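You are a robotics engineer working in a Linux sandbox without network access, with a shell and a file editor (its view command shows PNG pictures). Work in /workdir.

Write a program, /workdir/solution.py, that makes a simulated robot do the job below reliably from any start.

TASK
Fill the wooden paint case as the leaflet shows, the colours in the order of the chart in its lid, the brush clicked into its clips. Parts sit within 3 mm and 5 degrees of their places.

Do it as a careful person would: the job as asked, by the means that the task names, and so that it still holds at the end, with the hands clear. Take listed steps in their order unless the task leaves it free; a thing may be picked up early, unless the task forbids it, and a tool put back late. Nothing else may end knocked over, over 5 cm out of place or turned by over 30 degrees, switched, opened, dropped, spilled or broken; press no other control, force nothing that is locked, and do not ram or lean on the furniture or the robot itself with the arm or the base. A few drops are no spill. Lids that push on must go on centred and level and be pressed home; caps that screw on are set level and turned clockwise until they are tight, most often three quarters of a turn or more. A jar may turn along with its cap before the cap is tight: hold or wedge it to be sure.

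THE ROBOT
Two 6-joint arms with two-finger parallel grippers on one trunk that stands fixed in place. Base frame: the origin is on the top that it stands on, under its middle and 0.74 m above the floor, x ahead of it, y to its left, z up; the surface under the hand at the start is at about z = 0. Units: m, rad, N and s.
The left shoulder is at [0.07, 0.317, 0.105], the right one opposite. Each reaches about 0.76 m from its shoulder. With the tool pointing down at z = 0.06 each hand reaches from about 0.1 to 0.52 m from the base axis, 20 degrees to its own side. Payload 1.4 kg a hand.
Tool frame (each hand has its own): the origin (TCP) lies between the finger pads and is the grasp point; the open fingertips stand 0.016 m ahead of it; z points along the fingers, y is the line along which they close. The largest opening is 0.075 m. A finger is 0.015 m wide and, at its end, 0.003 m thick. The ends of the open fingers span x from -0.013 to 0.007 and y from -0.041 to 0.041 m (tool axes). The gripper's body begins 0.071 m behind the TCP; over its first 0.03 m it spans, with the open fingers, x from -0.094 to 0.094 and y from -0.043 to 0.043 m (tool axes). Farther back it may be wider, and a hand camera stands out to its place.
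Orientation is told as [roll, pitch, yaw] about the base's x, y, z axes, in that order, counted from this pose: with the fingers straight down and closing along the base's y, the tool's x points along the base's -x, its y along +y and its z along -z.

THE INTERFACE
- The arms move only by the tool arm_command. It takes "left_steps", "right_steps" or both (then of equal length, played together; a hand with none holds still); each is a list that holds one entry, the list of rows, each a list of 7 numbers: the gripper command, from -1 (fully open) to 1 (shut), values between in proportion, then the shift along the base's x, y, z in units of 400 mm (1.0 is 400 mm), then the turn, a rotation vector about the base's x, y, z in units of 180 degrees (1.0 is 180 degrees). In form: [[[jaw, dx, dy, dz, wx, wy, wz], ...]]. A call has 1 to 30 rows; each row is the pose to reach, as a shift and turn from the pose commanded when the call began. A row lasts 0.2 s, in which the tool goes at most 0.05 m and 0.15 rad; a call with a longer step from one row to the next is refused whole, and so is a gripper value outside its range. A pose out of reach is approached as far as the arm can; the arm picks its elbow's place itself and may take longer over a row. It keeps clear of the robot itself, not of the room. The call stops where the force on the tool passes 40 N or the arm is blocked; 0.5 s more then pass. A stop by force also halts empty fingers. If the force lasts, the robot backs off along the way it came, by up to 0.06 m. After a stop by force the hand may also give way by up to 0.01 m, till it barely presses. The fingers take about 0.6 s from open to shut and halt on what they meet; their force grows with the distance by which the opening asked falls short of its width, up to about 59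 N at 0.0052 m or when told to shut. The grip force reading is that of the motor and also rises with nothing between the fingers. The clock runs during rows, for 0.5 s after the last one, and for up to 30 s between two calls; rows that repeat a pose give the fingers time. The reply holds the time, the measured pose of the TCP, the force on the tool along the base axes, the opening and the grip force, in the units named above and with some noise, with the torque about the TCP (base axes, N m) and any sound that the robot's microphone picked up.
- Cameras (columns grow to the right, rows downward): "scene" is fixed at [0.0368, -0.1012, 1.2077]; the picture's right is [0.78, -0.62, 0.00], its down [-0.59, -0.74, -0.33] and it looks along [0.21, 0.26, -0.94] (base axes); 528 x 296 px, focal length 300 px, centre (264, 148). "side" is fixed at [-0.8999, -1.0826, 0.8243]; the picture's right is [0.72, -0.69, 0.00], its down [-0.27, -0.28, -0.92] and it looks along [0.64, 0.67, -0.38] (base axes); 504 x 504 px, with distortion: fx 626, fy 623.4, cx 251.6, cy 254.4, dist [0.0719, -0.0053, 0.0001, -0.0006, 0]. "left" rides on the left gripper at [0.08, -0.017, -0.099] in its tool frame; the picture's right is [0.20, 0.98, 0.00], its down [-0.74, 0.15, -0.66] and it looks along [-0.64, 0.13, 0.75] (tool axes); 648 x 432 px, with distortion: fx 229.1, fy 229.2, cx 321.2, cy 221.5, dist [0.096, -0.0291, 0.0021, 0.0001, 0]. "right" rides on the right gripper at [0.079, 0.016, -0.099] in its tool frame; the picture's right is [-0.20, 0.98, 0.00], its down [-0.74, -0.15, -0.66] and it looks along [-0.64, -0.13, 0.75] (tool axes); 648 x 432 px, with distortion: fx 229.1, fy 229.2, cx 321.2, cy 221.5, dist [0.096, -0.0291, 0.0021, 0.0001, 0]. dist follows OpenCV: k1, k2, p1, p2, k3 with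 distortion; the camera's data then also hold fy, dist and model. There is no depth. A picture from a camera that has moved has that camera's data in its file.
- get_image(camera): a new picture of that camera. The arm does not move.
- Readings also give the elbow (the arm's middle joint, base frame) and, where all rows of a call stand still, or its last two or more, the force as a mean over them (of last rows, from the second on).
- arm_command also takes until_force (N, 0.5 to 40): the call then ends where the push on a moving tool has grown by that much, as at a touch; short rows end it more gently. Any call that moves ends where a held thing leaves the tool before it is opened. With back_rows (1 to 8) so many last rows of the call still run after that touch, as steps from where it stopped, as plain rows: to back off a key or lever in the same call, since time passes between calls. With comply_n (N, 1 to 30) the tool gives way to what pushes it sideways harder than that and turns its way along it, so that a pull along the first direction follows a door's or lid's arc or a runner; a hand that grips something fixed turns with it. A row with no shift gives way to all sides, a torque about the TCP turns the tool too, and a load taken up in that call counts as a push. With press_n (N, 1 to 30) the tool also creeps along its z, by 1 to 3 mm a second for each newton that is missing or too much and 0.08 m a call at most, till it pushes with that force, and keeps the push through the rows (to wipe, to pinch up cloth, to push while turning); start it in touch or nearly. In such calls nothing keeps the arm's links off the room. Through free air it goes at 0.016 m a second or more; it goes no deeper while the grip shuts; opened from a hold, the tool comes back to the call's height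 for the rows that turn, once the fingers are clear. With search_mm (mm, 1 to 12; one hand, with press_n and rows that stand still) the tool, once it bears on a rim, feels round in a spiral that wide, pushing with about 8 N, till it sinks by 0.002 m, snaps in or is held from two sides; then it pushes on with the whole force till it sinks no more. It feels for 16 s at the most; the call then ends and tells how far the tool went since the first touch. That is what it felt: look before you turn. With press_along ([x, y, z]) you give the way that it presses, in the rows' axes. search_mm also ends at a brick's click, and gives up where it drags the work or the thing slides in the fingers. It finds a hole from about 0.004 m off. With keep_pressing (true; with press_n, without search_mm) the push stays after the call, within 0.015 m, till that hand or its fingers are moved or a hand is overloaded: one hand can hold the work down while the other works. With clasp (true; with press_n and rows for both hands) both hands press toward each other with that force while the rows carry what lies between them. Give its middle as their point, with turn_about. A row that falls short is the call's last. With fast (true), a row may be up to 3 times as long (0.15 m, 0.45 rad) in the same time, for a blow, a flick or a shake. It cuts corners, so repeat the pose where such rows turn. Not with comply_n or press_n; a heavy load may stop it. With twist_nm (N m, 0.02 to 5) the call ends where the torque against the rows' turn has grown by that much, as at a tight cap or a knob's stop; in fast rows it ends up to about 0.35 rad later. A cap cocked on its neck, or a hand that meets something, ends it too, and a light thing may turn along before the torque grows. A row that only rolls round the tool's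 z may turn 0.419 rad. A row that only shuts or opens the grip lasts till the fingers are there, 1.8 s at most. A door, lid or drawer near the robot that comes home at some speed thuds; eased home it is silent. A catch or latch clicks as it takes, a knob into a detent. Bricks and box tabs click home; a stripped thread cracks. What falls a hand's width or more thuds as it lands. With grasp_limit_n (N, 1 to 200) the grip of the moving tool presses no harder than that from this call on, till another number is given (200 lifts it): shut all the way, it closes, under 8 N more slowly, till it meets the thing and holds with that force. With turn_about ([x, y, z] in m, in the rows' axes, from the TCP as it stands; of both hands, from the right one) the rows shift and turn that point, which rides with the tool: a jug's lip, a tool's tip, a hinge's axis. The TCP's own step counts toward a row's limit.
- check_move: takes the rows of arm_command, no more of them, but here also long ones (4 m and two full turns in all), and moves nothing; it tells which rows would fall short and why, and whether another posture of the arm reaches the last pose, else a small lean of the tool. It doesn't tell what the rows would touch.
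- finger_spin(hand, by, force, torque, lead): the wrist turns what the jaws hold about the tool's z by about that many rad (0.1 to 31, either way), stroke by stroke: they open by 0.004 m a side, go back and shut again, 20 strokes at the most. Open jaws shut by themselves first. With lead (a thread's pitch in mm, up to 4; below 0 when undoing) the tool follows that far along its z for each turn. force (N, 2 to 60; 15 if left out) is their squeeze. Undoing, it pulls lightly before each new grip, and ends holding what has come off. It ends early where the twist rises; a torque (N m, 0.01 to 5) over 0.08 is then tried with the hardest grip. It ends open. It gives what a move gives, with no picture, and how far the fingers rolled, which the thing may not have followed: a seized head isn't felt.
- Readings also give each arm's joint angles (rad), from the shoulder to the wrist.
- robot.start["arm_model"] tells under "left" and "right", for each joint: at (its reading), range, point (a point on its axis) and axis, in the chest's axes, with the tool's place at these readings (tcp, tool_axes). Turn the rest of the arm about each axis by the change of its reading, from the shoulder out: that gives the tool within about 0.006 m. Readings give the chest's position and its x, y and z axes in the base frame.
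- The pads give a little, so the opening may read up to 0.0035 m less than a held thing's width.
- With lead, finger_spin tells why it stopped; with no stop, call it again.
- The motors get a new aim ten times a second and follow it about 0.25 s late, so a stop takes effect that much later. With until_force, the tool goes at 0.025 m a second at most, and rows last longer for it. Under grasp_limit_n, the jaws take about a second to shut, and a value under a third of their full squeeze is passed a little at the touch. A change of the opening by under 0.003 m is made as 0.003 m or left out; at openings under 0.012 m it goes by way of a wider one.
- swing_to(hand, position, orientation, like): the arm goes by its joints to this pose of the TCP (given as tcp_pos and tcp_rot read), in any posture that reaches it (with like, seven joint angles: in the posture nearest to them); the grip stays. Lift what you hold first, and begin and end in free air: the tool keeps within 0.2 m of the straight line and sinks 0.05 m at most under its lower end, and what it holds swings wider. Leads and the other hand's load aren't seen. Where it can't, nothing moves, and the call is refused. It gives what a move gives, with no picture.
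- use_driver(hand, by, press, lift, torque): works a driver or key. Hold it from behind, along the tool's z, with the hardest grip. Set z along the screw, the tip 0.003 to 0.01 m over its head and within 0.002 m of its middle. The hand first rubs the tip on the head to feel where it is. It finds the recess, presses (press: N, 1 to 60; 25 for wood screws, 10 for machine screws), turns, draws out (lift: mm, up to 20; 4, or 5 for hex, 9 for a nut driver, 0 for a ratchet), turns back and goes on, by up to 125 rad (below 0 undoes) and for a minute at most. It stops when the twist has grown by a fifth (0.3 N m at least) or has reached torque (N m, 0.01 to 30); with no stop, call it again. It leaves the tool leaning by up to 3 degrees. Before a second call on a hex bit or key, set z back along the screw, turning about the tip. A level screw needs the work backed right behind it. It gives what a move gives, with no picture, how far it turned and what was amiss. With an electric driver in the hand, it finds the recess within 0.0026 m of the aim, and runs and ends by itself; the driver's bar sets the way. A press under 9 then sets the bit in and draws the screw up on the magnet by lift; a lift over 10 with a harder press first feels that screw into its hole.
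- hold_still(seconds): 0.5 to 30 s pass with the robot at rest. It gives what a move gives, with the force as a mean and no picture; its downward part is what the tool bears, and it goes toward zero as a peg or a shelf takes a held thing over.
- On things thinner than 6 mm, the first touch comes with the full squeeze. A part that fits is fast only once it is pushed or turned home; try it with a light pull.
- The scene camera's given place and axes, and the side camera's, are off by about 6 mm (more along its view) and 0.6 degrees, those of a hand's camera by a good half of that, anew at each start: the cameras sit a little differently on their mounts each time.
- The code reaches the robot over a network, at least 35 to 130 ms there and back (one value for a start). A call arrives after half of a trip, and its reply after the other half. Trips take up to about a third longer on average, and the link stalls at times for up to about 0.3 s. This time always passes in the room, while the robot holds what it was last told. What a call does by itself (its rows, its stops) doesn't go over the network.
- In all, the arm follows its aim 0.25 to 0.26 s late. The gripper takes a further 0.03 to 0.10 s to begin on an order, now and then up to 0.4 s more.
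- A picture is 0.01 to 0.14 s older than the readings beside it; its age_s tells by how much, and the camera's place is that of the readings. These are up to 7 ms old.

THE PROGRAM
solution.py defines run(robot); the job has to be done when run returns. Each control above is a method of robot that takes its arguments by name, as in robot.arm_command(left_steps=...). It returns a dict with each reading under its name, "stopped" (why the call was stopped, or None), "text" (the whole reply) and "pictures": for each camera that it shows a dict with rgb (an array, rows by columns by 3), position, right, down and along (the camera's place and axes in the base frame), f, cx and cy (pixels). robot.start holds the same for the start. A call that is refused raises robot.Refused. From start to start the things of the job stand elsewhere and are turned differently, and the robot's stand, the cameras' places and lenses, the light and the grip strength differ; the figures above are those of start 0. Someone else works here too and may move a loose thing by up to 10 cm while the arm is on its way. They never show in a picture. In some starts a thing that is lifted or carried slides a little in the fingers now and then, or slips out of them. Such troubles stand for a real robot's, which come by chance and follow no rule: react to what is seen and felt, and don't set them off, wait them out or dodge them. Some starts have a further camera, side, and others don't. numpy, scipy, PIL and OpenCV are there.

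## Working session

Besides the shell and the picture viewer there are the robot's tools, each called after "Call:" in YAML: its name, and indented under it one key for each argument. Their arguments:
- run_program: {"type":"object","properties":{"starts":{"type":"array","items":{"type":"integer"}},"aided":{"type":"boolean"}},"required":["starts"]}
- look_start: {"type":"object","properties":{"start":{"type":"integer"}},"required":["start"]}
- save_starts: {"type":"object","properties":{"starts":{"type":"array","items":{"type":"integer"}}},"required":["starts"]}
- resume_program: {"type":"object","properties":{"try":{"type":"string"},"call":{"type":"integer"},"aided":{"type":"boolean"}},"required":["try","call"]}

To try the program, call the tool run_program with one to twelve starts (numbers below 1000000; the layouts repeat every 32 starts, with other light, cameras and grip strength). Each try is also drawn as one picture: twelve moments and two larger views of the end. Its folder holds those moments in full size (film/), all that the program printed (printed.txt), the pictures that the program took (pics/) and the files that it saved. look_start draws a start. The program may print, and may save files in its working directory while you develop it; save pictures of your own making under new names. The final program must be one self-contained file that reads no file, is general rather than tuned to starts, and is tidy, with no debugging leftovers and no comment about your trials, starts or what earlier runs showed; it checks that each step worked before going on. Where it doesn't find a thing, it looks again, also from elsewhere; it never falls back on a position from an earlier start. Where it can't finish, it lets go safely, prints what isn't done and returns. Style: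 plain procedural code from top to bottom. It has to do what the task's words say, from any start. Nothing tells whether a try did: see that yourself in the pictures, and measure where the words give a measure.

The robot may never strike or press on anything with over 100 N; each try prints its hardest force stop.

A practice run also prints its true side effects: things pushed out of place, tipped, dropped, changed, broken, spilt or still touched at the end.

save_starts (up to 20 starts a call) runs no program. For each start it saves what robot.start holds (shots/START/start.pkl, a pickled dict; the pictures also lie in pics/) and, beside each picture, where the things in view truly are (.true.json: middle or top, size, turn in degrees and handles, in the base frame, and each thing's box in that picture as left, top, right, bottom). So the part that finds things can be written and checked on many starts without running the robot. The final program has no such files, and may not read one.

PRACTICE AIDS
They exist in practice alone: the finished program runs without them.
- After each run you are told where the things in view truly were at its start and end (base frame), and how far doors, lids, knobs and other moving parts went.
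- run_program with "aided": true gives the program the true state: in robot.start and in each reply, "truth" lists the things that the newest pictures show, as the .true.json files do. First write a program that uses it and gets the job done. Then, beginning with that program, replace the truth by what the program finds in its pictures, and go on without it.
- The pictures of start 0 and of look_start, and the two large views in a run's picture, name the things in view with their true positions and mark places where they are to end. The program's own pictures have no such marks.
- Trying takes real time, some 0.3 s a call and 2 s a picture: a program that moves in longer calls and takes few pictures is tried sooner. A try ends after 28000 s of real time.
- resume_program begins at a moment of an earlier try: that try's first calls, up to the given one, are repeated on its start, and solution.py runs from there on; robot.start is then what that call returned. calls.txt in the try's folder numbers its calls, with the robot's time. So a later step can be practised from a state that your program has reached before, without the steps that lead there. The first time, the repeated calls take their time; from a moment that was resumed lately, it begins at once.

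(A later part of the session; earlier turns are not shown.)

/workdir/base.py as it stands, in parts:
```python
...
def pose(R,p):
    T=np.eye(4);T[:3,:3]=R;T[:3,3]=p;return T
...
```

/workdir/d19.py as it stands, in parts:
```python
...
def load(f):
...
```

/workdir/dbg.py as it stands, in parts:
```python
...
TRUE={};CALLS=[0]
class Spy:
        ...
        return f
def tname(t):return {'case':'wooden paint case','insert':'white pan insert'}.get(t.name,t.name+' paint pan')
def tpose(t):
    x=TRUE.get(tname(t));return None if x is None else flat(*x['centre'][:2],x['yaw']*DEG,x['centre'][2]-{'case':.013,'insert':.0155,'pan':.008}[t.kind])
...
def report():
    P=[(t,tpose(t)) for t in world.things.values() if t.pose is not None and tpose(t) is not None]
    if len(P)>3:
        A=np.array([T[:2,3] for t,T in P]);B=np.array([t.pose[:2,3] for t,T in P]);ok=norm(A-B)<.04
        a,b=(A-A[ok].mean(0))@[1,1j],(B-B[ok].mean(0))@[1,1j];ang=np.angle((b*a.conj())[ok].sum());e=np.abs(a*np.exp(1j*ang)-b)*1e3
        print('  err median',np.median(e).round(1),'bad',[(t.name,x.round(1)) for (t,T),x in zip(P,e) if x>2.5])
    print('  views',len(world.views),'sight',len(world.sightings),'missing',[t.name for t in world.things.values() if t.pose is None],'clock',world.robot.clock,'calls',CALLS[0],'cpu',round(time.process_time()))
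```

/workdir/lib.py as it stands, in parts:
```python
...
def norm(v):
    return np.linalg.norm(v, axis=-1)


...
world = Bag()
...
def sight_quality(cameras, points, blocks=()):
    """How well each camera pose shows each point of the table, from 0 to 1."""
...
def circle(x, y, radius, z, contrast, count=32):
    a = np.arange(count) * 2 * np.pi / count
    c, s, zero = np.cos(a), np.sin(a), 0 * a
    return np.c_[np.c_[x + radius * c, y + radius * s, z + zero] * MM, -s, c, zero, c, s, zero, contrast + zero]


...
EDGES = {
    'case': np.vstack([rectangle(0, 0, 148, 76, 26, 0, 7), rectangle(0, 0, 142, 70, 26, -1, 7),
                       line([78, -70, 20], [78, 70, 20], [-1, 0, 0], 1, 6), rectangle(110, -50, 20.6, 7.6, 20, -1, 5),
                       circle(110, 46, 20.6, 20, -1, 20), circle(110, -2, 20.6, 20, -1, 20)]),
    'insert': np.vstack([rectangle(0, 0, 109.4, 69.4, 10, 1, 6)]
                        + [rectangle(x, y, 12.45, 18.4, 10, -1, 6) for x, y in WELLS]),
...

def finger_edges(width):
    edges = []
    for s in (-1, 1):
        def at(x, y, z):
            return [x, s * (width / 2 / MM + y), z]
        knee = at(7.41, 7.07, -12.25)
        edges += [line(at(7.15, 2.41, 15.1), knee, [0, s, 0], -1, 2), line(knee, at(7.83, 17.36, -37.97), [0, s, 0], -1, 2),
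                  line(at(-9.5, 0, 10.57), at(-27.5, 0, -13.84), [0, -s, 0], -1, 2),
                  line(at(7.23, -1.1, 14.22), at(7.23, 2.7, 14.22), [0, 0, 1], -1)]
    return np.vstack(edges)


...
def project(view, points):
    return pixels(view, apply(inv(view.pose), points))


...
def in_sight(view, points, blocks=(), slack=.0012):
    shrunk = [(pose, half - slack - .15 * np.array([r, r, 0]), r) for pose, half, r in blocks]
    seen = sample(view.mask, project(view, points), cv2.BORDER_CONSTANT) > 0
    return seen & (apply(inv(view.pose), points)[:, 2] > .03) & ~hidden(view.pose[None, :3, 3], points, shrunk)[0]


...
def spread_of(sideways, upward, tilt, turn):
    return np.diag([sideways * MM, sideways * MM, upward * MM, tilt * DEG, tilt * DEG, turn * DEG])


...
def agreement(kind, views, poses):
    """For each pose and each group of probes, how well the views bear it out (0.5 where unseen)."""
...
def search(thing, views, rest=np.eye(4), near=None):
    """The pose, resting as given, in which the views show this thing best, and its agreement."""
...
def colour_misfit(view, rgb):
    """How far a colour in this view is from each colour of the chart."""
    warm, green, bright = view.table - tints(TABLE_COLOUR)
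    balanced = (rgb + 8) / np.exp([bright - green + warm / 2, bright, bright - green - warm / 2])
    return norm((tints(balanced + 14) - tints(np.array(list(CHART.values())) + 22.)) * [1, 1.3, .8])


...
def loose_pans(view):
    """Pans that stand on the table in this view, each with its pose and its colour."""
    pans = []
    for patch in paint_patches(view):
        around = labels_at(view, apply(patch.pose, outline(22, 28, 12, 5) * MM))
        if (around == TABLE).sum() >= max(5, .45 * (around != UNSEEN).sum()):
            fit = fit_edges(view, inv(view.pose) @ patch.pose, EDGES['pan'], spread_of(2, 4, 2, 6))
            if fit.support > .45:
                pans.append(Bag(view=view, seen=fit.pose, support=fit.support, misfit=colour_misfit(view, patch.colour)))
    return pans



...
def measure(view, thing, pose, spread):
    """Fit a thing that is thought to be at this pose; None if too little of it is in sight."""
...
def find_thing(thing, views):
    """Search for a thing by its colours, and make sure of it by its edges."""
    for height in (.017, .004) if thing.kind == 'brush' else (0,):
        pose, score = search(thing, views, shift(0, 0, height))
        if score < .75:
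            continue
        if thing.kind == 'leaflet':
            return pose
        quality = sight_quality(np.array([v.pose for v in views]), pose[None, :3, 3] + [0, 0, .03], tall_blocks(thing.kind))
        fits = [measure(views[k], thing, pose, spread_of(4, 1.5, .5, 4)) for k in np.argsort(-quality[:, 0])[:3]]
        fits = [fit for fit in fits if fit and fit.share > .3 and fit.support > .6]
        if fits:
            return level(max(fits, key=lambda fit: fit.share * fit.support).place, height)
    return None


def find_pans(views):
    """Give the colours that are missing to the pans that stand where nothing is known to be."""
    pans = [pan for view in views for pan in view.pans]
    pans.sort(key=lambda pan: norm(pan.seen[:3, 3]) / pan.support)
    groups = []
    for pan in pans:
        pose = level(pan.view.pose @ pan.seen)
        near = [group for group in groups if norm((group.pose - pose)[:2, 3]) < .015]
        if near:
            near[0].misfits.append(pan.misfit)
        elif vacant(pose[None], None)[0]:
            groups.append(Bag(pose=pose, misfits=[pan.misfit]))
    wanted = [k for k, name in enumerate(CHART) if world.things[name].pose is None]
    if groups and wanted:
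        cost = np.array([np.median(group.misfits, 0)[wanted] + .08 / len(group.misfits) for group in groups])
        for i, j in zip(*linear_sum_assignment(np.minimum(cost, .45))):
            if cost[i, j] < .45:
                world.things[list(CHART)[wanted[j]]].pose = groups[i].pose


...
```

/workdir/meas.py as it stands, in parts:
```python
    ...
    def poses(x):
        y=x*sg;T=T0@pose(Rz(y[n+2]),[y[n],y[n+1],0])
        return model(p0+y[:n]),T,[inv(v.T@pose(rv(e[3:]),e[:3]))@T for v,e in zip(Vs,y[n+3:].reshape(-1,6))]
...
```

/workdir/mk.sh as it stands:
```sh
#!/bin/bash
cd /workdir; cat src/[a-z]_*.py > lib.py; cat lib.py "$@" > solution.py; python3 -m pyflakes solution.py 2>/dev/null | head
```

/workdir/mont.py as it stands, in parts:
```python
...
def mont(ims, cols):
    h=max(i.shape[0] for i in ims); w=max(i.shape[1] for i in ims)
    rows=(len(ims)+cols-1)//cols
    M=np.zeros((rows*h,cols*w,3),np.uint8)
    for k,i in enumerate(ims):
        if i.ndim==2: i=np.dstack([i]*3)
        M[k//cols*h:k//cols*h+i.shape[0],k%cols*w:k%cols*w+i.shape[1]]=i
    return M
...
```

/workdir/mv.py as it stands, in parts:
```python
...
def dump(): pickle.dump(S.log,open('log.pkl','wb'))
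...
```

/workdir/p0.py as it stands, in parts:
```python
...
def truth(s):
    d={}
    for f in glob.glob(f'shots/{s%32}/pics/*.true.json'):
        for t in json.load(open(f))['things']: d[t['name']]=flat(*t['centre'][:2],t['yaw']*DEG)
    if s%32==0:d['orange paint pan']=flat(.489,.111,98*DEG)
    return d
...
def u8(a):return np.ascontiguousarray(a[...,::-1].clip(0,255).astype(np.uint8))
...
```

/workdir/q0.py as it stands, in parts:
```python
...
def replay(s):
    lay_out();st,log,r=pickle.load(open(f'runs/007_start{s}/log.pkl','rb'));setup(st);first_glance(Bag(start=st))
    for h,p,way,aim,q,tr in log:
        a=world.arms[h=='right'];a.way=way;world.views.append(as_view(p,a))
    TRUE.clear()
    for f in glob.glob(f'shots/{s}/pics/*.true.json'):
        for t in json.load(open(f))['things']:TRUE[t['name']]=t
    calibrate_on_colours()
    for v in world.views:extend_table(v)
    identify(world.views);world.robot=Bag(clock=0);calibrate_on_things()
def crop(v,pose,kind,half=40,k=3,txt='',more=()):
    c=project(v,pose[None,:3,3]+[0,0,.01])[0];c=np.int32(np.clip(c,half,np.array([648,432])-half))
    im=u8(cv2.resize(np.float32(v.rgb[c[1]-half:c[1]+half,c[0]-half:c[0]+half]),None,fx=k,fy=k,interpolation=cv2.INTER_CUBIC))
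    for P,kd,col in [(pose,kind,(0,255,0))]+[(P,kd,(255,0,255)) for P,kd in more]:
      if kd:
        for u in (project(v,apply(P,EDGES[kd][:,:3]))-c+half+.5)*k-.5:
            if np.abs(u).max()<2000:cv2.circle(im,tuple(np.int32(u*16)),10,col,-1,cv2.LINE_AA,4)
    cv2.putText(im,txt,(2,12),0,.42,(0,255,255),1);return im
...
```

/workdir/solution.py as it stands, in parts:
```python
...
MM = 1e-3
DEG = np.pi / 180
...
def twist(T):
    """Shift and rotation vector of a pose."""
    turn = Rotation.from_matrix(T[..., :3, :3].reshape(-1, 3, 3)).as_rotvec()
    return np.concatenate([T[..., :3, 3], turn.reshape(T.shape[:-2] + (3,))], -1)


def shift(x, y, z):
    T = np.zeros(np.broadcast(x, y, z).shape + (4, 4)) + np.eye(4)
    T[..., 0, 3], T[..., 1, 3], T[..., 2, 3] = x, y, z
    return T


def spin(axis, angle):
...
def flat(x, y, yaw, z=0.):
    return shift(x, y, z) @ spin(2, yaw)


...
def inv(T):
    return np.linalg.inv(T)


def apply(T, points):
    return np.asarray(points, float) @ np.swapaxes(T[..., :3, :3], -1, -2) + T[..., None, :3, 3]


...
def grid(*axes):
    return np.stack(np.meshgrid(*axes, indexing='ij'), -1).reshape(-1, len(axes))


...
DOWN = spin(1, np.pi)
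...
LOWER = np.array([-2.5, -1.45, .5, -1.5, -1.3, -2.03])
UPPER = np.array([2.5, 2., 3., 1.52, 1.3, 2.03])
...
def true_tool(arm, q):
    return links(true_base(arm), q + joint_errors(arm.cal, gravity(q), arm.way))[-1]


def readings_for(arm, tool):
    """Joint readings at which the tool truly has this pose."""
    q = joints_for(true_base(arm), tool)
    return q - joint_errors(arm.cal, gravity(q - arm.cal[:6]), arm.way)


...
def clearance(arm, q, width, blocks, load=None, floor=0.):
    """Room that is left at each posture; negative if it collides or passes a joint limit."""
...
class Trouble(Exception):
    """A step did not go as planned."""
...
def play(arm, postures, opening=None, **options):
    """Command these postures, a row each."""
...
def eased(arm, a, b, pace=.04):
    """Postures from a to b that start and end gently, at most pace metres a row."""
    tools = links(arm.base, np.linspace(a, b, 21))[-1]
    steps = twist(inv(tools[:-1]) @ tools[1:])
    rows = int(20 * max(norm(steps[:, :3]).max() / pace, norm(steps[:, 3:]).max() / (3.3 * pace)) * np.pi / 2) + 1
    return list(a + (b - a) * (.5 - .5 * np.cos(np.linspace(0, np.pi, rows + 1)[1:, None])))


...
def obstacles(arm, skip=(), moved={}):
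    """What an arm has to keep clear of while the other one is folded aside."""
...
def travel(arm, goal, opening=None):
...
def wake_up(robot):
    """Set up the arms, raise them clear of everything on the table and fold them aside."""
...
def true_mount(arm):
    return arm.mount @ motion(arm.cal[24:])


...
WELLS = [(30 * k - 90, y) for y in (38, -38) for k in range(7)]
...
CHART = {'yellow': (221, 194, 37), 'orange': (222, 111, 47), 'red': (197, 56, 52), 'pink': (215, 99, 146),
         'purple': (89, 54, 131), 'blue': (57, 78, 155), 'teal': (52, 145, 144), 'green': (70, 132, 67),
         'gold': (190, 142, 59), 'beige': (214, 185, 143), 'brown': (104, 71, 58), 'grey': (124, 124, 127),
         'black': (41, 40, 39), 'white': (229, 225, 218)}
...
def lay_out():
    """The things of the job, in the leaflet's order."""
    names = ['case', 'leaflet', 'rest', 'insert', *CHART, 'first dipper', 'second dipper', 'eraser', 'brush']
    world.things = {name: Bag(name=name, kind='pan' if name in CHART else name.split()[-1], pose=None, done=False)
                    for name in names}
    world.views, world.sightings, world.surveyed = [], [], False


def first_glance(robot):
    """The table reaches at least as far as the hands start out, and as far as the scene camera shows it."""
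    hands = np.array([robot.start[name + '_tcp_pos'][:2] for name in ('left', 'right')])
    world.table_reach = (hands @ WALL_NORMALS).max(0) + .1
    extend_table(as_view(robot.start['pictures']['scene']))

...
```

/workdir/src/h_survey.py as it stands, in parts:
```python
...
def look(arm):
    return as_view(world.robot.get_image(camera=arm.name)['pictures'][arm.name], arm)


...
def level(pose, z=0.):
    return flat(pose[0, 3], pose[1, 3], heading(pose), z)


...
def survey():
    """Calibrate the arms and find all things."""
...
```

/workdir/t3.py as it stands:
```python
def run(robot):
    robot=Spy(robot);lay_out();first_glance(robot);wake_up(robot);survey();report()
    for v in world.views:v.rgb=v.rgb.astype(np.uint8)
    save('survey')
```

View /workdir/v/a.png

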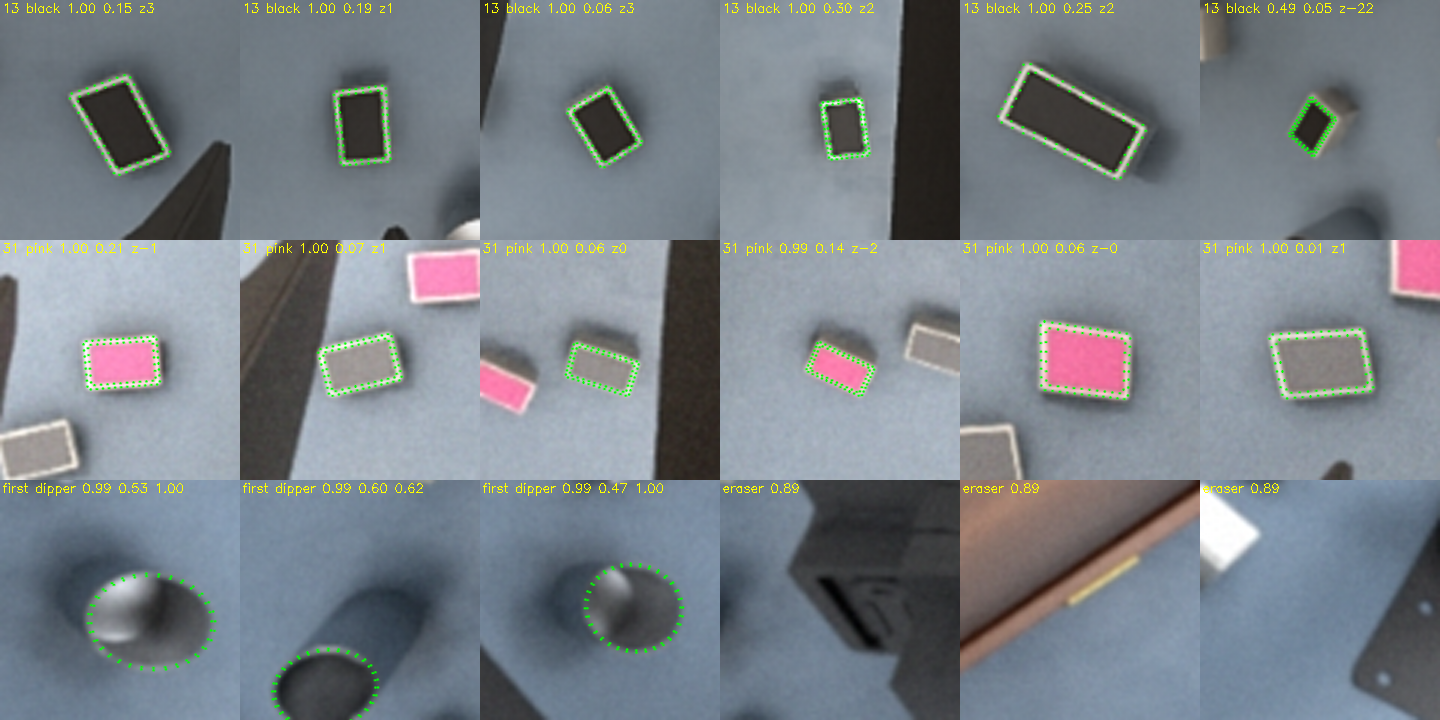

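```bash
cd /workdir && python3 - <<'E'
from q0 import *
for s,n in((13,'black'),(31,'pink'),(31,'brown')):
    st,log,r=pickle.load(open(f'runs/007_start{s}/log.pkl','rb'))
    print(s,n,truth(s)[n+' paint pan'][:2,3]*1e3,[(k,t['centre']) for k,l in enumerate(log) for t in l[5] or [] if t['name'].startswith(n)][:9])
replay(9);ims=[]
t=world.things['eraser'];P,sc=search(t,world.views);print(P[:2,3]*1e3,agreement('eraser',world.views,P[None]))
for v in world.views:
    if in_sight(v,P[None,:3,3]+[0,0,.02])[0]:
        f=measure(v,t,P,spread_of(4,1.5,.5,4));ims.append(crop(v,f.place if f else P,t.kind,txt=(f'{f.support:.2f} {f.share:.2f}' if f else '')))
replay(31);t=world.things['brown']
for v in world.views:
    for p in v.pans:
        if norm((v.pose@p.seen-t.pose)[:2,3])<.02:ims.append(crop(v,v.pose@p.seen,'pan',txt=f'{p.support:.2f} {p.misfit.min():.2f} z{(v.pose@p.seen)[2,3]*1e3:.0f}'))
cv2.imwrite('v/a.png',mont(ims[:12],6))
E
```

```text
13 black [256. 340.] [(0, [0.256, 0.34, 0.008]), (1, [0.256, 0.34, 0.008]), (2, [0.256, 0.34, 0.008]), (3, [0.256, 0.34, 0.008]), (4, [0.256, 0.34, 0.008]), (5, [0.256, 0.34, 0.008]), (6, [0.256, 0.34, 0.008]), (7, [0.256, 0.34, 0.008]), (8, [0.256, 0.34, 0.008])]
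31 pink [316. 436.] [(0, [0.316, 0.436, 0.008]), (1, [0.316, 0.436, 0.008]), (2, [0.316, 0.436, 0.008]), (3, [0.316, 0.436, 0.008]), (4, [0.316, 0.436, 0.008]), (5, [0.316, 0.436, 0.008]), (6, [0.316, 0.436, 0.008]), (7, [0.316, 0.436, 0.008]), (8, [0.316, 0.436, 0.008])]
31 brown [518. -93.] [(0, [0.518, -0.093, 0.008]), (1, [0.518, -0.093, 0.008]), (2, [0.518, -0.093, 0.008]), (3, [0.518, -0.093, 0.008]), (4, [0.518, -0.093, 0.008]), (5, [0.518, -0.093, 0.008]), (6, [0.518, -0.093, 0.008]), (7, [0.518, -0.093, 0.008]), (8, [0.518, -0.093, 0.008])]
[ 201.5 -391.7] [[0.8 0.9]]
```

View /workdir/v/a.png

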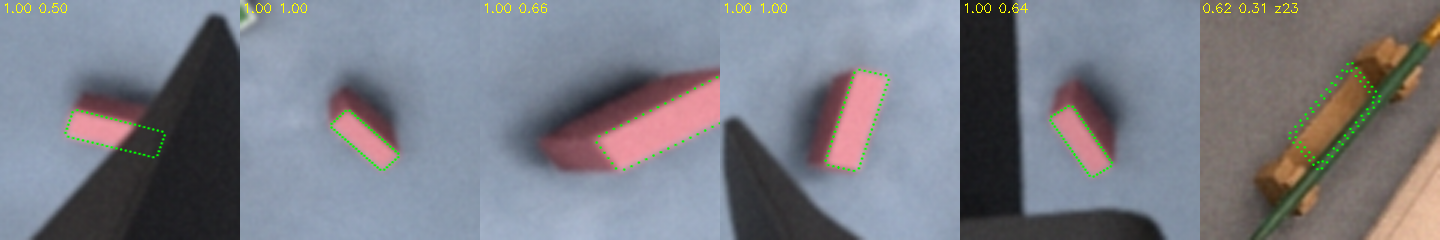

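```bash
cd /workdir && cat > ed.py <<'E'
def sub(f,a,b):
    import glob
    f=glob.glob('/workdir/src/'+f+'_*.py')[0];s=open(f).read();assert s.count(a)==1,(f,s.count(a),a);open(f,'w').write(s.replace(a,b,1))
def cut(f,a,b,new):
    import glob
    f=glob.glob('/workdir/src/'+f+'_*.py')[0];s=open(f).read();i=s.index(a);j=s.index(b,i+1) if b else len(s);open(f,'w').write(s[:i]+new+s[j:])
E
python3 - <<'E'
from ed import *
sub('g','''            if fit.support > .45:
                pans.append(Bag(view=view, seen=fit.pose, support=fit.support, misfit=colour_misfit(view, patch.colour)))''','''            misfit = colour_misfit(view, patch.colour)
            if fit.support > (.45 if misfit[-1] == misfit.min() else .75):
                pans.append(Bag(view=view, seen=fit.pose, support=fit.support, misfit=misfit))''')
sub('h','''    pans = [pan for view in views for pan in view.pans]
    pans.sort''','''    pans = [pan for view in views for pan in view.pans if abs((view.pose @ pan.seen)[2, 3]) < .009]
    pans.sort''')
sub('h',"[:2, 3]) < .015]","[:2, 3]) < .022]")
cut('h',"        quality = sight_quality(np.array","        if fits:",'''        nearest = sorted(views, key=lambda view: norm((view.pose - pose)[:3, 3]))[:7]
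        fits = [measure(view, thing, pose, spread_of(4, 1.5, .5, 4)) for view in nearest]
        fits = [fit for fit in fits if fit and fit.share > .3 and fit.support > SUPPORT[thing.kind]]
''')
sub('f','''

def finger_edges''','''
# The share of a thing's edge points that a picture has to bear out.
SUPPORT = {'case': .55, 'insert': .55, 'pan': .42, 'dipper': .42, 'eraser': .7, 'brush': .6}


def finger_edges''')
E
./mk.sh dbg.py t3.py; python3 - <<'E'
from q0 import *
for s in(0,9,13,29,31):replay(s);report()
E
```

```text
  err median 0.4 bad []
  views 18 sight 80 missing ['leaflet', 'rest', 'orange', 'black', 'brush'] clock 0 calls 0 cpu 7
  err median 0.5 bad []
  views 18 sight 100 missing ['leaflet', 'rest', 'orange', 'beige', 'second dipper'] clock 0 calls 0 cpu 13
  err median 0.6 bad []
  views 18 sight 105 missing ['leaflet', 'rest', 'red'] clock 0 calls 0 cpu 19
  err median 0.3 bad []
  views 18 sight 110 missing ['leaflet', 'rest'] clock 0 calls 0 cpu 26
  err median 0.5 bad []
  views 18 sight 89 missing ['leaflet', 'rest', 'blue', 'brown', 'second dipper'] clock 0 calls 0 cpu 32
```

Call:
run_program:
  starts: [19,0,9]
  aided: true

```text
start 19: the program ran to its end; ended at 116 s after 46 calls; force stops 0; side effects: none; picture: runs/009_start19/film.png
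truly, at the start (base frame, m): wooden paint case middle [0.534, 0.04, 0.013], turned -87.0 degrees; white pan insert middle [0.52, -0.289, 0.016], turned -68.0 degrees; yellow paint pan middle [0.295, 0.265, 0.008], turned -92.0 degrees; orange paint pan middle [0.369, -0.241, 0.008], turned 0.0 degrees; red paint pan middle [0.27, -0.247, 0.008], turned -149.0 degrees; pink paint pan middle [0.285, 0.044, 0.008], turned -71.0 degrees; purple paint pan middle [0.313, -0.093, 0.008], turned -110.0 degrees; blue paint pan middle [0.399, 0.063, 0.008], turned 104.0 degrees; teal paint pan middle [0.131, 0.051, 0.008], turned 88.0 degrees; green paint pan middle [0.187, -0.052, 0.008], turned -33.0 degrees; gold paint pan middle [0.182, 0.513, 0.008], turned -27.0 degrees; beige paint pan middle [0.289, 0.415, 0.008], turned 5.0 degrees; brown paint pan middle [0.377, -0.069, 0.008], turned -140.0 degrees; grey paint pan middle [0.369, 0.46, 0.008], turned 162.0 degrees; black paint pan middle [0.331, 0.168, 0.008], turned -73.0 degrees; white paint pan middle [0.239, 0.15, 0.008], turned -178.0 degrees
truly, at the end (base frame, m): wooden paint case middle [0.534, 0.04, 0.013], turned -87.0 degrees; white pan insert middle [0.52, -0.289, 0.016], turned -68.0 degrees; yellow paint pan middle [0.295, 0.265, 0.008], turned -92.0 degrees; orange paint pan middle [0.369, -0.241, 0.008], turned 0.0 degrees; red paint pan middle [0.27, -0.247, 0.008], turned -149.0 degrees; pink paint pan middle [0.285, 0.044, 0.008], turned -71.0 degrees; purple paint pan middle [0.313, -0.093, 0.008], turned -110.0 degrees; blue paint pan middle [0.399, 0.063, 0.008], turned 104.0 degrees; teal paint pan middle [0.131, 0.051, 0.008], turned 88.0 degrees; green paint pan middle [0.187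, -0.052, 0.008], turned -33.0 degrees; gold paint pan middle [0.182, 0.513, 0.008], turned -27.0 degrees; beige paint pan middle [0.289, 0.415, 0.008], turned 5.0 degrees; brown paint pan middle [0.377, -0.069, 0.008], turned -140.0 degrees; grey paint pan middle [0.369, 0.46, 0.008], turned 162.0 degrees; black paint pan middle [0.331, 0.168, 0.008], turned -73.0 degrees; white paint pan middle [0.239, 0.15, 0.008], turned -178.0 degrees
  err median 0.5 bad []
  views 18 sight 126 missing [] clock 115.7 calls 46 cpu 15

start 0: the program ran to its end; ended at 287 s after 89 calls; force stops 0; side effects: none; picture: runs/009_start0/film.png
truly, at the start (base frame, m): wooden paint case middle [0.296, 0.166, 0.013], turned -89.0 degrees; white pan insert middle [0.547, -0.148, 0.016], turned 124.0 degrees; yellow paint pan middle [0.432, 0.56, 0.008], turned -72.0 degrees; red paint pan middle [0.372, -0.198, 0.008], turned -81.0 degrees; pink paint pan middle [0.15, 0.353, 0.008], turned 165.0 degrees; purple paint pan middle [0.322, -0.031, 0.008], turned 8.0 degrees; blue paint pan middle [0.301, 0.666, 0.008], turned 27.0 degrees; teal paint pan middle [0.096, 0.49, 0.008], turned 62.0 degrees; green paint pan middle [0.359, -0.131, 0.008], turned -131.0 degrees; gold paint pan middle [0.207, 0.429, 0.008], turned 95.0 degrees; beige paint pan middle [0.275, 0.539, 0.008], turned -37.0 degrees; brown paint pan middle [0.142, 0.057, 0.008], turned -37.0 degrees; grey paint pan middle [0.108, 0.147, 0.008], turned 81.0 degrees; black paint pan middle [0.42, 0.205, 0.008], turned 103.0 degrees; white paint pan middle [0.271, -0.133, 0.008], turned 155.0 degrees; water dipper middle [0.367, 0.379, 0.017], turned 37.0 degrees
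truly, at the end (base frame, m): wooden paint case middle [0.296, 0.166, 0.013], turned -89.0 degrees; white pan insert middle [0.547, -0.148, 0.016], turned 124.0 degrees; yellow paint pan middle [0.432, 0.56, 0.008], turned -72.0 degrees; red paint pan middle [0.372, -0.198, 0.008], turned -81.0 degrees; pink paint pan middle [0.15, 0.353, 0.008], turned 165.0 degrees; purple paint pan middle [0.322, -0.031, 0.008], turned 8.0 degrees; blue paint pan middle [0.301, 0.666, 0.008], turned 27.0 degrees; teal paint pan middle [0.096, 0.49, 0.008], turned 62.0 degrees; green paint pan middle [0.359, -0.131, 0.008], turned -131.0 degrees; gold paint pan middle [0.207, 0.429, 0.008], turned 95.0 degrees; beige paint pan middle [0.275, 0.539, 0.008], turned -37.0 degrees; brown paint pan middle [0.142, 0.057, 0.008], turned -37.0 degrees; grey paint pan middle [0.108, 0.147, 0.008], turned 81.0 degrees; white paint pan middle [0.271, -0.133, 0.008], turned 155.0 degrees; water dipper middle [0.367, 0.379, 0.017], turned 37.0 degrees; water dipper middle [0.592, 0.145, 0.017], turned 142.0 degrees
  err median 0.5 bad [('white', np.float64(3.8))]
  views 32 sight 109 missing ['black'] clock 286.4 calls 89 cpu 37

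start 9: the program ran to its end; ended at 312 s after 95 calls; force stops 0; side effects: none; picture: runs/009_start9/film.png
truly, at the start (base frame, m): wooden paint case middle [0.338, -0.011, 0.013], turned -108.0 degrees; white pan insert middle [0.506, -0.334, 0.016], turned 16.0 degrees; yellow paint pan middle [0.128, 0.216, 0.008], turned -12.0 degrees; orange paint pan middle [0.593, -0.141, 0.008], turned -94.0 degrees; red paint pan middle [0.256, -0.233, 0.008], turned -131.0 degrees; pink paint pan middle [0.384, 0.189, 0.008], turned 14.0 degrees; purple paint pan middle [0.349, -0.513, 0.008], turned 169.0 degrees; blue paint pan middle [0.136, 0.04, 0.008], turned 142.0 degrees; teal paint pan middle [0.286, 0.331, 0.008], turned -90.0 degrees; green paint pan middle [0.178, -0.288, 0.008], turned 1.0 degrees; gold paint pan middle [0.228, 0.288, 0.008], turned -6.0 degrees; beige paint pan middle [0.509, 0.029, 0.008], turned -9.0 degrees; brown paint pan middle [0.285, -0.319, 0.008], turned 174.0 degrees; grey paint pan middle [0.345, 0.272, 0.008], turned -62.0 degrees; black paint pan middle [0.368, 0.34, 0.008], turned -165.0 degrees; white paint pan middle [0.188, -0.222, 0.008], turned 76.0 degrees
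truly, at the end (base frame, m): wooden paint case middle [0.338, -0.011, 0.013], turned -108.0 degrees; white pan insert middle [0.506, -0.334, 0.016], turned 16.0 degrees; yellow paint pan middle [0.128, 0.216, 0.008], turned -12.0 degrees; orange paint pan middle [0.593, -0.141, 0.008], turned -94.0 degrees; red paint pan middle [0.256, -0.233, 0.008], turned -131.0 degrees; pink paint pan middle [0.384, 0.189, 0.008], turned 14.0 degrees; purple paint pan middle [0.349, -0.513, 0.008], turned 169.0 degrees; blue paint pan middle [0.136, 0.04, 0.008], turned 142.0 degrees; teal paint pan middle [0.286, 0.331, 0.008], turned -90.0 degrees; green paint pan middle [0.178, -0.288, 0.008], turned 1.0 degrees; gold paint pan middle [0.228, 0.288, 0.008], turned -6.0 degrees; beige paint pan middle [0.509, 0.029, 0.008], turned -9.0 degrees; brown paint pan middle [0.285, -0.319, 0.008], turned 174.0 degrees; grey paint pan middle [0.345, 0.272, 0.008], turned -62.0 degrees; black paint pan middle [0.368, 0.34, 0.008], turned -165.0 degrees; white paint pan middle [0.188, -0.222, 0.008], turned 76.0 degrees
  err median 0.4 bad []
  views 32 sight 143 missing ['beige'] clock 312.0 calls 95 cpu 33
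```

```bash
cd /workdir
cat > src/c_grips.py <<'E'


# ---------------------------------------------------------------- ways to hold the parts

TIP = np.array([[7, 0, 16], [-5, 0, 16], [-17, 0, 0]]) * MM
LEANS = np.array([0, 8, -8, 16, -16, 24, -24, 32, -32, 40, -40, 48, -48]) * DEG
GRIP = np.dtype([('pose', float, (4, 4)), ('width', float), ('cost', float)])


def grips_at(x, lowest, width, yaws, cost=0.):
    """Grips round the point x on a part's axis, leaning about the closing line (mm)."""
    grips = []
    for yaw, lean in grid(np.array(yaws) * DEG, LEANS):
        T = spin(2, yaw) @ spin(1, lean) @ DOWN
        pad = apply(T, [[0, 0, 12 * MM]])[0]
        pose = shift(x * MM - pad[0], -pad[1], lowest * MM - apply(T, TIP)[:, 2].min()) @ T
        grips.append((pose, width * MM, cost + (lean / (30 * DEG)) ** 2))
    return grips


GRIPS = {kind: np.array(grips, GRIP) for kind, grips in {
    'pan': grips_at(0, 8, 36, (0, 180)) + grips_at(0, 8.5, 24, (90, 270), 1.),
    'insert': [g for x in (-30, 30) for g in grips_at(x, 14, 15, (0, 180), 1.) + grips_at(x, 14, 16, (90, 270))],
    'dipper': grips_at(0, 19, 40, range(0, 360, 15)),
    'eraser': grips_at(0, 15.5, 14, (0, 180)) + grips_at(0, 15.5, 40, (90, 270), .3),
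    'brush': grips_at(0, -7, 8, (0, 180)),
}.items()}
SQUEEZE = {'pan': 20, 'insert': 35, 'dipper': 15, 'eraser': 15, 'brush': 40}
E
cat > src/i_plan.py <<'E'


# ---------------------------------------------------------------- planning how a part gets to its place

UP = np.array([0., 0., 1.])
HOVER = .035
PICK_GAP, PLACE_GAP = .008, .003


def seat(parent, x, y, z, depth, turns=(0, 180)):
    """A place in the parent's frame (mm), depth below the rim round it, that takes the part at these turns."""
    return Bag(parent=parent, depth=depth * MM, poses=flat(x * MM, y * MM, np.array(turns) * DEG, z * MM))


SEATS = {'insert': seat('case', -32, 0, 8, 18),
         **{name: seat('insert', x, y, 4.3, 5.7) for name, (x, y) in zip(CHART, WELLS)},
         'first dipper': seat('case', 110, 46, 8, 12, range(0, 360, 15)),
         'second dipper': seat('case', 110, -2, 8, 12, range(0, 360, 15)),
         'eraser': seat('case', 110, -50, 8, 12),
         'brush': seat('insert', 0, 0, 26.5, 8.5, [180])}


def along(way, distance):
    return shift(*np.moveaxis(way * distance, -1, 0))


def strain(arm, tools, widths, blocks):
    """Cost of each tool pose: it rises near obstacles and joint limits, and is infinite beyond them."""
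    q = readings_for(arm, tools)
    room, margin = clearance(arm, q, widths, blocks), np.minimum(q - LOWER, UPPER - q).min(-1)
    cost = 3 * np.exp(-np.abs(room) / .002) + 3 * np.exp(-np.abs(margin) / .04) + np.abs(q[..., 4])
    return np.where((room > 0) & (margin > .015), cost, np.inf)


def access(arm, tools, widths, blocks, slanting):
    """Cost of getting to each tool pose and away again, and the way out: straight up, or back along the fingers."""
    widths = np.broadcast_to(widths, tools.shape[:-2])
    cost, way = strain(arm, tools, widths, blocks), np.broadcast_to(UP, widths.shape + (3,)).copy()
    live = np.isfinite(cost)
    if live.any():
        ways = np.array([way[live], -tools[live][:, :3, 2]])[:1 + slanting]
        costs = np.max([strain(arm, along(ways, s) @ tools[live], widths[live], blocks) for s in (.01, .022, HOVER)], 0)
        cost[live] = np.maximum(cost[live], costs.min(0))
        way[live] = ways[costs.argmin(0), np.arange(live.sum())]
    return cost, way


def direct_moves(thing, start, goals, moved={}):
    """The best way for each arm to take a part from its pose to one of the goal poses."""
    grips, moves = GRIPS[thing.kind], []
    for arm in world.arms:
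        blocks = obstacles(arm, [thing.name], moved)
        cost, ways = access(arm, start @ grips['pose'], grips['width'] + PICK_GAP, blocks, True)
        live = np.flatnonzero(np.isfinite(cost))
        if len(live):
            total = access(arm, goals[:, None] @ grips['pose'][live], grips['width'][live] + PLACE_GAP, blocks, False)[0]
            total = total + cost[live] + grips['cost'][live]
            goal, k = np.unravel_index(total.argmin(), total.shape)
            if np.isfinite(total[goal, k]):
                moves.append(Bag(arm=arm, grip=grips[live[k]], way=ways[live[k]], goal=goal, cost=total[goal, k]))
    return moves
E
cat > src/j_handle.py <<'E'


# ---------------------------------------------------------------- handling the parts

def tool_now(arm):
    return true_tool(arm, arm.q)


def nudge(arm, tool, pace=.012, **options):
    """Move toward a true tool pose, carrying on the joints' present lag."""
    aim = np.clip(arm.aim + readings_for(arm, tool) - arm.q, LOWER - .01, UPPER + .01)
    return play(arm, eased(arm, arm.aim, aim, pace) + [aim], **options)


def reach(arm, tool, tolerance=1.5 * MM, pace=.012):
    for _ in range(4):
        nudge(arm, tool, pace)
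        if norm(twist(inv(tool) @ tool_now(arm))[:3]) < tolerance:
            break


def set_jaws(arm, opening, **options):
    play(arm, [arm.aim] * 3, opening, **options)


def locate(view, thing, spread=spread_of(3, 1.5, .5, 3)):
    """Bring the pose of a thing that stands level up to date; tells whether the picture bears it out."""
    fit = measure(view, thing, level(thing.pose, thing.height), spread)
    thing.fit = fit
    if fit and fit.support > SUPPORT[thing.kind]:
        thing.pose = fit.place
        return True
    return False


def look_at_load(arm, spread):
    thing = arm.held
    thing.pose = tool_now(arm) @ thing.in_hand
    view = look(arm)
    fit = thing.fit = measure(view, thing, thing.pose, spread)
    if fit and fit.support > SUPPORT[thing.kind]:
        thing.in_hand, thing.pose = true_mount(arm) @ fit.pose, fit.place
    return view


def pick_up(thing, move):
    arm, grip = move.arm, move.grip
    travel(arm, readings_for(arm, along(move.way, HOVER) @ thing.pose @ grip['pose']), grip['width'] + PICK_GAP)
    for distance in (.014, 0):
        if not locate(look(arm), thing):
            raise Trouble(f'the {thing.name} is not where it was')
        reach(arm, along(move.way, distance) @ thing.pose @ grip['pose'])
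    set_jaws(arm, 0, grasp_limit_n=SQUEEZE[thing.kind])
    if abs(arm.width - grip['width']) > .005:
        raise Trouble(f'the {thing.name} is not between the fingers')
    arm.held, thing.in_hand = thing, inv(tool_now(arm)) @ thing.pose
    nudge(arm, along(move.way, HOVER) @ tool_now(arm), .02)


def put_down(thing, move, place):
    arm, parent = move.arm, world.things[place.parent]

    def goal():
        return parent.pose @ place.poses[move.goal]

    def tool(height):
        return shift(0, 0, height) @ goal() @ inv(thing.in_hand)

    travel(arm, readings_for(arm, tool(HOVER)))
    locate(look_at_load(arm, spread_of(2, 2, 3, 3)), parent)
    for _ in range(4):
        reach(arm, tool(place.depth + .003))
        locate(look_at_load(arm, spread_of(1, 1, 1, 1)), parent, spread_of(1.5, 1, .5, 1))
        miss = twist(inv(goal()) @ thing.pose)
        if norm(miss[:2]) < 1 * MM:
            break
    nudge(arm, tool(0), .005)
    look_at_load(arm, spread_of(1, 1, 1, 1))
    set_jaws(arm, move.grip['width'] + PLACE_GAP)
    arm.held = None
    nudge(arm, shift(0, 0, HOVER) @ tool_now(arm))
    thing.pose, thing.height = goal(), parent.height + place.poses[0, 2, 3]
    if thing.kind == 'insert':
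        thing.pose = parent.pose @ place.poses[0]
    view = look(arm)
    locate(view, parent)
    locate(view, thing, spread_of(2, 3, 4, 4))
E
cat >> dbg.py <<'E'
FITS=[];TAG=['']
_measure=measure
def measure(view,thing,pose,spread):
    f=_measure(view,thing,pose,spread)
    if TAG[0]:
        if not FITS or FITS[-1][0] is not view:FITS.append((view,TAG[0],CALLS[0],[]))
        FITS[-1][3].append((thing.name,thing.kind,pose,f and f.place,f and f.support,f and f.share))
    return f
def dump_fits():
    out=[]
    for v,tag,c,F in FITS:
        w=Bag(**{k:x for k,x in vars(v).items() if k not in('labels','pans','arm')});w.rgb=v.rgb.astype(np.uint8);w.hand=v.arm.name;w.mount=true_mount(v.arm);out.append((w,tag,c,F))
    pickle.dump(out,open('fits.pkl','wb'))
def mmdeg(T):return twist(T)*np.r_[[1e3]*3,[1/DEG]*3]
E
cat > t4.py <<'E'
_ll=look_at_load
def look_at_load(arm,spread):
    old=arm.held.in_hand;v=_ll(arm,spread);t=arm.held;f=t.fit
    print('   load',f and (round(f.support,2),round(f.share,2)),mmdeg(inv(old)@t.in_hand),'F',arm.force,'rel',mmdeg(inv(G[0]())@t.pose));return v
_loc=locate
def locate(view,thing,*a):
    old=thing.pose;r=_loc(view,thing,*a);f=thing.fit
    print('   loc',thing.name,f and (round(f.support,2),round(f.share,2)),mmdeg(inv(old)@thing.pose));return r
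G=[0]
def run(robot):
    robot=Spy(robot);lay_out();first_glance(robot);wake_up(robot);survey();report()
    for t in world.things.values():t.height=t.pose[2,3].round(3) if t.kind=='brush' else 0
    try:
      for name in list(SEATS)[:4]:
        thing,place=world.things[name],SEATS[name];par=world.things[place.parent];TAG[0]=name
        moves=direct_moves(thing,thing.pose,par.pose@place.poses)
        if not moves:print(name,'no direct move');continue
        m=min(moves,key=lambda m:m.cost);print(name,m.arm.name,round(m.cost,1),m.grip['width'],round(m.grip['cost'],1),'call',CALLS[0])
        G[0]=lambda:par.pose@place.poses[m.goal]
        pick_up(thing,m);print('   width',round(m.arm.width*1e3,1));put_down(thing,m,place)
        print('   TRUE',mmdeg(inv(tpose(par))@tpose(thing))[[0,1,2,5]])
    finally:dump_fits()
E
./mk.sh dbg.py t4.py
```

```text
(no output)
```

Call:
run_program:
  starts: [19]
  aided: true

```text
start 19: the program ran to its end; ended at 245 s after 142 calls; force stops 0; side effects: none; picture: runs/010_start19/film.png
truly, at the start (base frame, m): wooden paint case middle [0.534, 0.04, 0.013], turned -87.0 degrees; white pan insert middle [0.52, -0.289, 0.016], turned -68.0 degrees; yellow paint pan middle [0.295, 0.265, 0.008], turned -92.0 degrees; orange paint pan middle [0.369, -0.241, 0.008], turned 0.0 degrees; red paint pan middle [0.27, -0.247, 0.008], turned -149.0 degrees; pink paint pan middle [0.285, 0.044, 0.008], turned -71.0 degrees; purple paint pan middle [0.313, -0.093, 0.008], turned -110.0 degrees; blue paint pan middle [0.399, 0.063, 0.008], turned 104.0 degrees; teal paint pan middle [0.131, 0.051, 0.008], turned 88.0 degrees; green paint pan middle [0.187, -0.052, 0.008], turned -33.0 degrees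; gold paint pan middle [0.182, 0.513, 0.008], turned -27.0 degrees; beige paint pan middle [0.289, 0.415, 0.008], turned 5.0 degrees; brown paint pan middle [0.377, -0.069, 0.008], turned -140.0 degrees; grey paint pan middle [0.369, 0.46, 0.008], turned 162.0 degrees; black paint pan middle [0.331, 0.168, 0.008], turned -73.0 degrees; white paint pan middle [0.239, 0.15, 0.008], turned -178.0 degrees
truly, at the end (base frame, m): wooden paint case middle [0.534, 0.04, 0.013], turned -87.0 degrees; white pan insert middle [0.532, 0.072, 0.023], turned -87.0 degrees; yellow paint pan middle [0.565, 0.164, 0.018], turned -87.0 degrees; orange paint pan middle [0.567, 0.139, 0.022], turned 93.0 degrees; red paint pan middle [0.574, 0.104, 0.021], turned -87.0 degrees; pink paint pan middle [0.285, 0.044, 0.008], turned -71.0 degrees; purple paint pan middle [0.313, -0.093, 0.008], turned -110.0 degrees; blue paint pan middle [0.399, 0.063, 0.008], turned 104.0 degrees; teal paint pan middle [0.131, 0.051, 0.008], turned 88.0 degrees; green paint pan middle [0.187, -0.052, 0.008], turned -33.0 degrees; gold paint pan middle [0.182, 0.513, 0.008], turned -27.0 degrees; beige paint pan middle [0.289, 0.415, 0.008], turned 5.0 degrees; brown paint pan middle [0.377, -0.069, 0.008], turned -140.0 degrees; grey paint pan middle [0.369, 0.46, 0.008], turned 162.0 degrees; black paint pan middle [0.331, 0.168, 0.008], turned -73.0 degrees; white paint pan middle [0.239, 0.15, 0.008], turned -178.0 degrees
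.5]
   loc insert (np.float64(0.18), np.float64(0.46)) [-0.  0.  0.  0.  0. -0.]
   load (np.float64(1.0), np.float64(0.36)) [-0.2  0.2  0.2  0.5 -0.6  0.3] F [ 1.1 -0.4  9.7] rel [ 0.5 -1.   8.9 -0.3 -0.4  0.2]
   loc insert (np.float64(0.26), np.float64(0.55)) [-0.  0.  0.  0.  0. -0.]
   loc yellow None [ 0.  0.  0. -0. -0. -0.]
   TRUE [-97.5  38.9  16.5  -6. ]
orange left 6.5 0.024 2.8 call 105
   loc orange (np.float64(0.92), np.float64(1.0)) [ 0.4  1.3  0.9 -0.5 -0.1 -0.2]
   loc orange (np.float64(0.9), np.float64(1.0)) [-1.  -0.1 -0.1 -0.2  0.1 -0.3]
   width 23.0
   load (np.float64(0.74), np.float64(0.38)) [-0.7 -0.3 -0.  -1.6  0.1 -0.8] F [-0.9  0.1  0.1] rel [ 1.2  2.5 30.  -0.9 -0.4 -1.2]
   loc insert (np.float64(0.55), np.float64(0.49)) [-0.  0.  0.  0.  0. -0.]
   load (np.float64(0.81), np.float64(0.36)) [ 0.2  0.3  0.1 -0.2 -0.2  0.6] F [-0.1  0.9 -0.8] rel [ 1.8 -0.3  8.1 -0.1 -0.2  1.1]
   loc insert (np.float64(0.46), np.float64(0.51)) [-0.  0.  0.  0.  0. -0.]
   load (np.float64(0.81), np.float64(0.36)) [ 0.   0.1  0.1 -0.3  0.2  0.3] F [-0.3 -0.5  0.2] rel [ 0.6  0.5  8.2 -0.3 -0.2  0.5]
   loc insert (np.float64(0.45), np.float64(0.52)) [-0.  0.  0.  0.  0. -0.]
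   load (np.float64(0.8), np.float64(0.35)) [-0.3 -0.3  0.3 -0.8  0.5 -0.4] F [-3.3  0.3  1. ] rel [-1.3 -3.5  5.6 -1.7  1.1 -0.2]
   loc insert (np.float64(0.91), np.float64(0.44)) [10.   4.  -3.1  0.3 -5.  -0.3]
   loc orange (np.float64(0.62), np.float64(1.0)) [-4.9  2.4 -7.  -7.1 -2.3 -1.9]
   TRUE [-66.1  38.5   6.5 180. ]
red left 3.5 0.024 2.1 call 124
   loc red (np.float64(0.92), np.float64(1.0)) [-1.4  0.8  0.1 -0.6  0.1  0.1]
   loc red (np.float64(0.88), np.float64(1.0)) [-0.4  0.6  0.5 -0.1 -0.1 -0.6]
   width 23.1
   load (np.float64(0.83), np.float64(0.4)) [-2.1 -0.2  0.1 -2.2 -0.7 -1. ] F [ 0.9 -0.2 -0.7] rel [-3.7  1.7 34.2 -2.  -0.8 -1.5]
   loc insert (np.float64(0.97), np.float64(0.52)) [-0.2  0.  -0.4 -0.1 -0.   0.1]
   load (np.float64(1.0), np.float64(0.38)) [-0.1 -0.2 -0.3  0.7  0.5  0. ] F [-0.4  0.3  0. ] rel [ 0.4 -0.2  8.2  0.9  0.4  0.2]
   loc insert (np.float64(0.95), np.float64(0.52)) [ 0.4 -0.2 -0.3  0.   0.  -0. ]
   load (np.float64(0.81), np.float64(0.38)) [ 0.1 -0.  -0.3  0.6  0.2  0.4] F [0.1 0.6 2.4] rel [-0.2 -5.1  5.7 -0.5  0.8  0.6]
   loc insert (np.float64(0.95), np.float64(0.46)) [ 0.3 -0.1  0.3 -0.1 -0.  -0.1]
   loc red (np.float64(0.99), np.float64(1.0)) [ -0.7  -3.8   4.4 -11.5   0.5  -0.1]
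   TRUE [-29.8  43.6   5.5   0. ]
```

```bash
cd /workdir && sed 's/np.float64//g' runs/010_start19/printed.txt | head -34; cat >> q0.py <<'E'
def fits(run):
    F=pickle.load(open(f'runs/{run}/fits.pkl','rb'))
    for v,*_ in F:v.arm=None
    return F
def draw(e,box=None,k=2,over=True):
    v,tag,c,F=e;x0,y0,x1,y1=box or (0,0,648,300)
    im=u8(cv2.resize(np.float32(v.rgb[y0:y1,x0:x1]),None,fx=k,fy=k,interpolation=cv2.INTER_CUBIC))
    for n,kd,g,P,s,sh in F if over else []:
        if P is not None:
            for u in (project(v,apply(P,EDGES[kd][:,:3]))-[x0,y0]+.5)*k-.5:
                if np.abs(u).max()<3000:cv2.circle(im,tuple(np.int32(u*16)),10,(0,255,0) if s>SUPPORT[kd] else (0,0,255),-1,cv2.LINE_AA,4)
    cv2.putText(im,f'{tag} c{c} '+' '.join(f'{n[:3]} {s:.2f}' for n,kd,g,P,s,sh in F if s is not None),(2,12),0,.45,(0,255,255),1);return im
def show(ims,cols):cv2.imwrite('v/a.png',mont(ims,cols))
E
python3 - <<'E'
from q0 import *
F=fits('010_start19');R=[e for e in F if e[1]=='red'];Y=[e for e in F if e[1]=='yellow'];I=[e for e in F if e[1]=='insert']
show([draw(e,(170,60,490,280),1.6) for e in I[2:5]+Y[2:5]+R[3:6]],3)
E
```

```text
  err median 0.5 bad []
  views 18 sight 126 missing [] clock 115.3 calls 46 cpu 13
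insert right 2.5 0.016 1.8 call 46
   loc insert ((0.97), (0.83)) [ 3.9  2.5 -4.2  0.2 -0.3  0.1]
   loc insert ((0.94), (0.82)) [-0.8  0.6  0.8  0.   0.  -0.2]
   width 15.9
   load ((0.94), (0.79)) [ 0.1 -0.8  0.6  0.  -0.1 -0.1] F [-2.3 -2.3 -1.6] rel [-2.4  3.2 29.2  1.3  0.7  0.3]
   loc case ((0.72), (0.27)) [-4.  -1.8 -3.2  0.1 -0.   0. ]
   load ((0.95), (0.79)) [ 0.   0.1 -0.   0.1 -0.  -0. ] F [-0.5  0.3 -0.7] rel [ 1.4  2.3 19.2  0.3  0.1  0.4]
   loc case ((0.76), (0.31)) [-2.  -2.6  0.5 -0.7  0.3 -0.1]
   load ((0.94), (0.79)) [ 0.1  0.   0.1  0.1 -0.2 -0. ] F [0.6 0.4 1.9] rel [ 1.  -2.4 14.1 -1.  -0.7 -0.2]
   loc case ((0.66), (0.56)) [-2.2 -0.7  2.1 -0.3  0.4 -0.6]
   loc insert ((0.96), (0.72)) [-3.9  1.3  6.   0.5  4.7  0.4]
   TRUE [-36.1  -0.1  16.5   0. ]
yellow left 2.9 0.024 1.6 call 69
   loc yellow ((1.0), (1.0)) [-0.3  0.8  1.6 -0.1  0.  -0.2]
   loc yellow ((0.9), (1.0)) [ 0.7  0.7  0.2 -0.2 -0.1  0.1]
   width 23.1
   load ((0.85), (0.36)) [-0.4  0.3 -0.  -0.5  0.6  0.6] F [-3.9  0.5 -1. ] rel [ 3.6  0.8 35.4 -0.6  0.6  0.6]
   loc insert ((0.27), (0.47)) [-0.  0.  0.  0.  0. -0.]
   load ((0.92), (0.33)) [ 0.3 -0.1 -0.1  0.3 -0.1 -0.3] F [1.1 0.5 4. ] rel [ 1.2 -1.3 11.3 -0.2 -0.2 -0.1]
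   loc insert ((0.19), (0.45)) [-0.  0.  0.  0.  0. -0.]
   load ((1.0), (0.33)) [ 0.1 -0.  -0.1  0.1 -0.  -0.2] F [ 0.7 -0.8  5.8] rel [ 1.1 -1.4 10.5 -0.3 -0.1 -0.1]
   loc insert ((0.22), (0.45)) [-0.  0.  0.  0.  0. -0.]
   load ((1.0), (0.36)) [-0.2  0.1  0.1  0.2 -0.6  0.3] F [-0.4  0.5  5.9] rel [ 0.4 -1.2 10.1 -0.1 -0.5  0.5]
   loc insert ((0.22), (0.45)) [-0.  0.  0.  0.  0. -0.]
   load ((1.0), (0.33)) [ 0.4 -0.2 -0.  -0.1 -0.3 -0.4] F [-0.5 -1.2  5.7] rel [ 0.9 -0.9  9.8 -0.1 -0.  -0.5]
   loc insert ((0.18), (0.46)) [-0.  0.  0.  0.  0. -0.]
   load ((1.0), (0.36)) [-0.2  0.2  0.2  0.5 -0.6  0.3] F [ 1.1 -0.4  9.7] rel [ 0.5 -1.   8.9 -0.3 -0.4  0.2]
   loc insert ((0.26), (0.55)) [-0.  0.  0.  0.  0. -0.]
   loc yellow None [ 0.  0.  0. -0. -0. -0.]
   TRUE [-97.5  38.9  16.5  -6. ]
orange left 6.5 0.024 2.8 call 105
   loc orange ((0.92), (1.0)) [ 0.4  1.3  0.9 -0.5 -0.1 -0.2]
```

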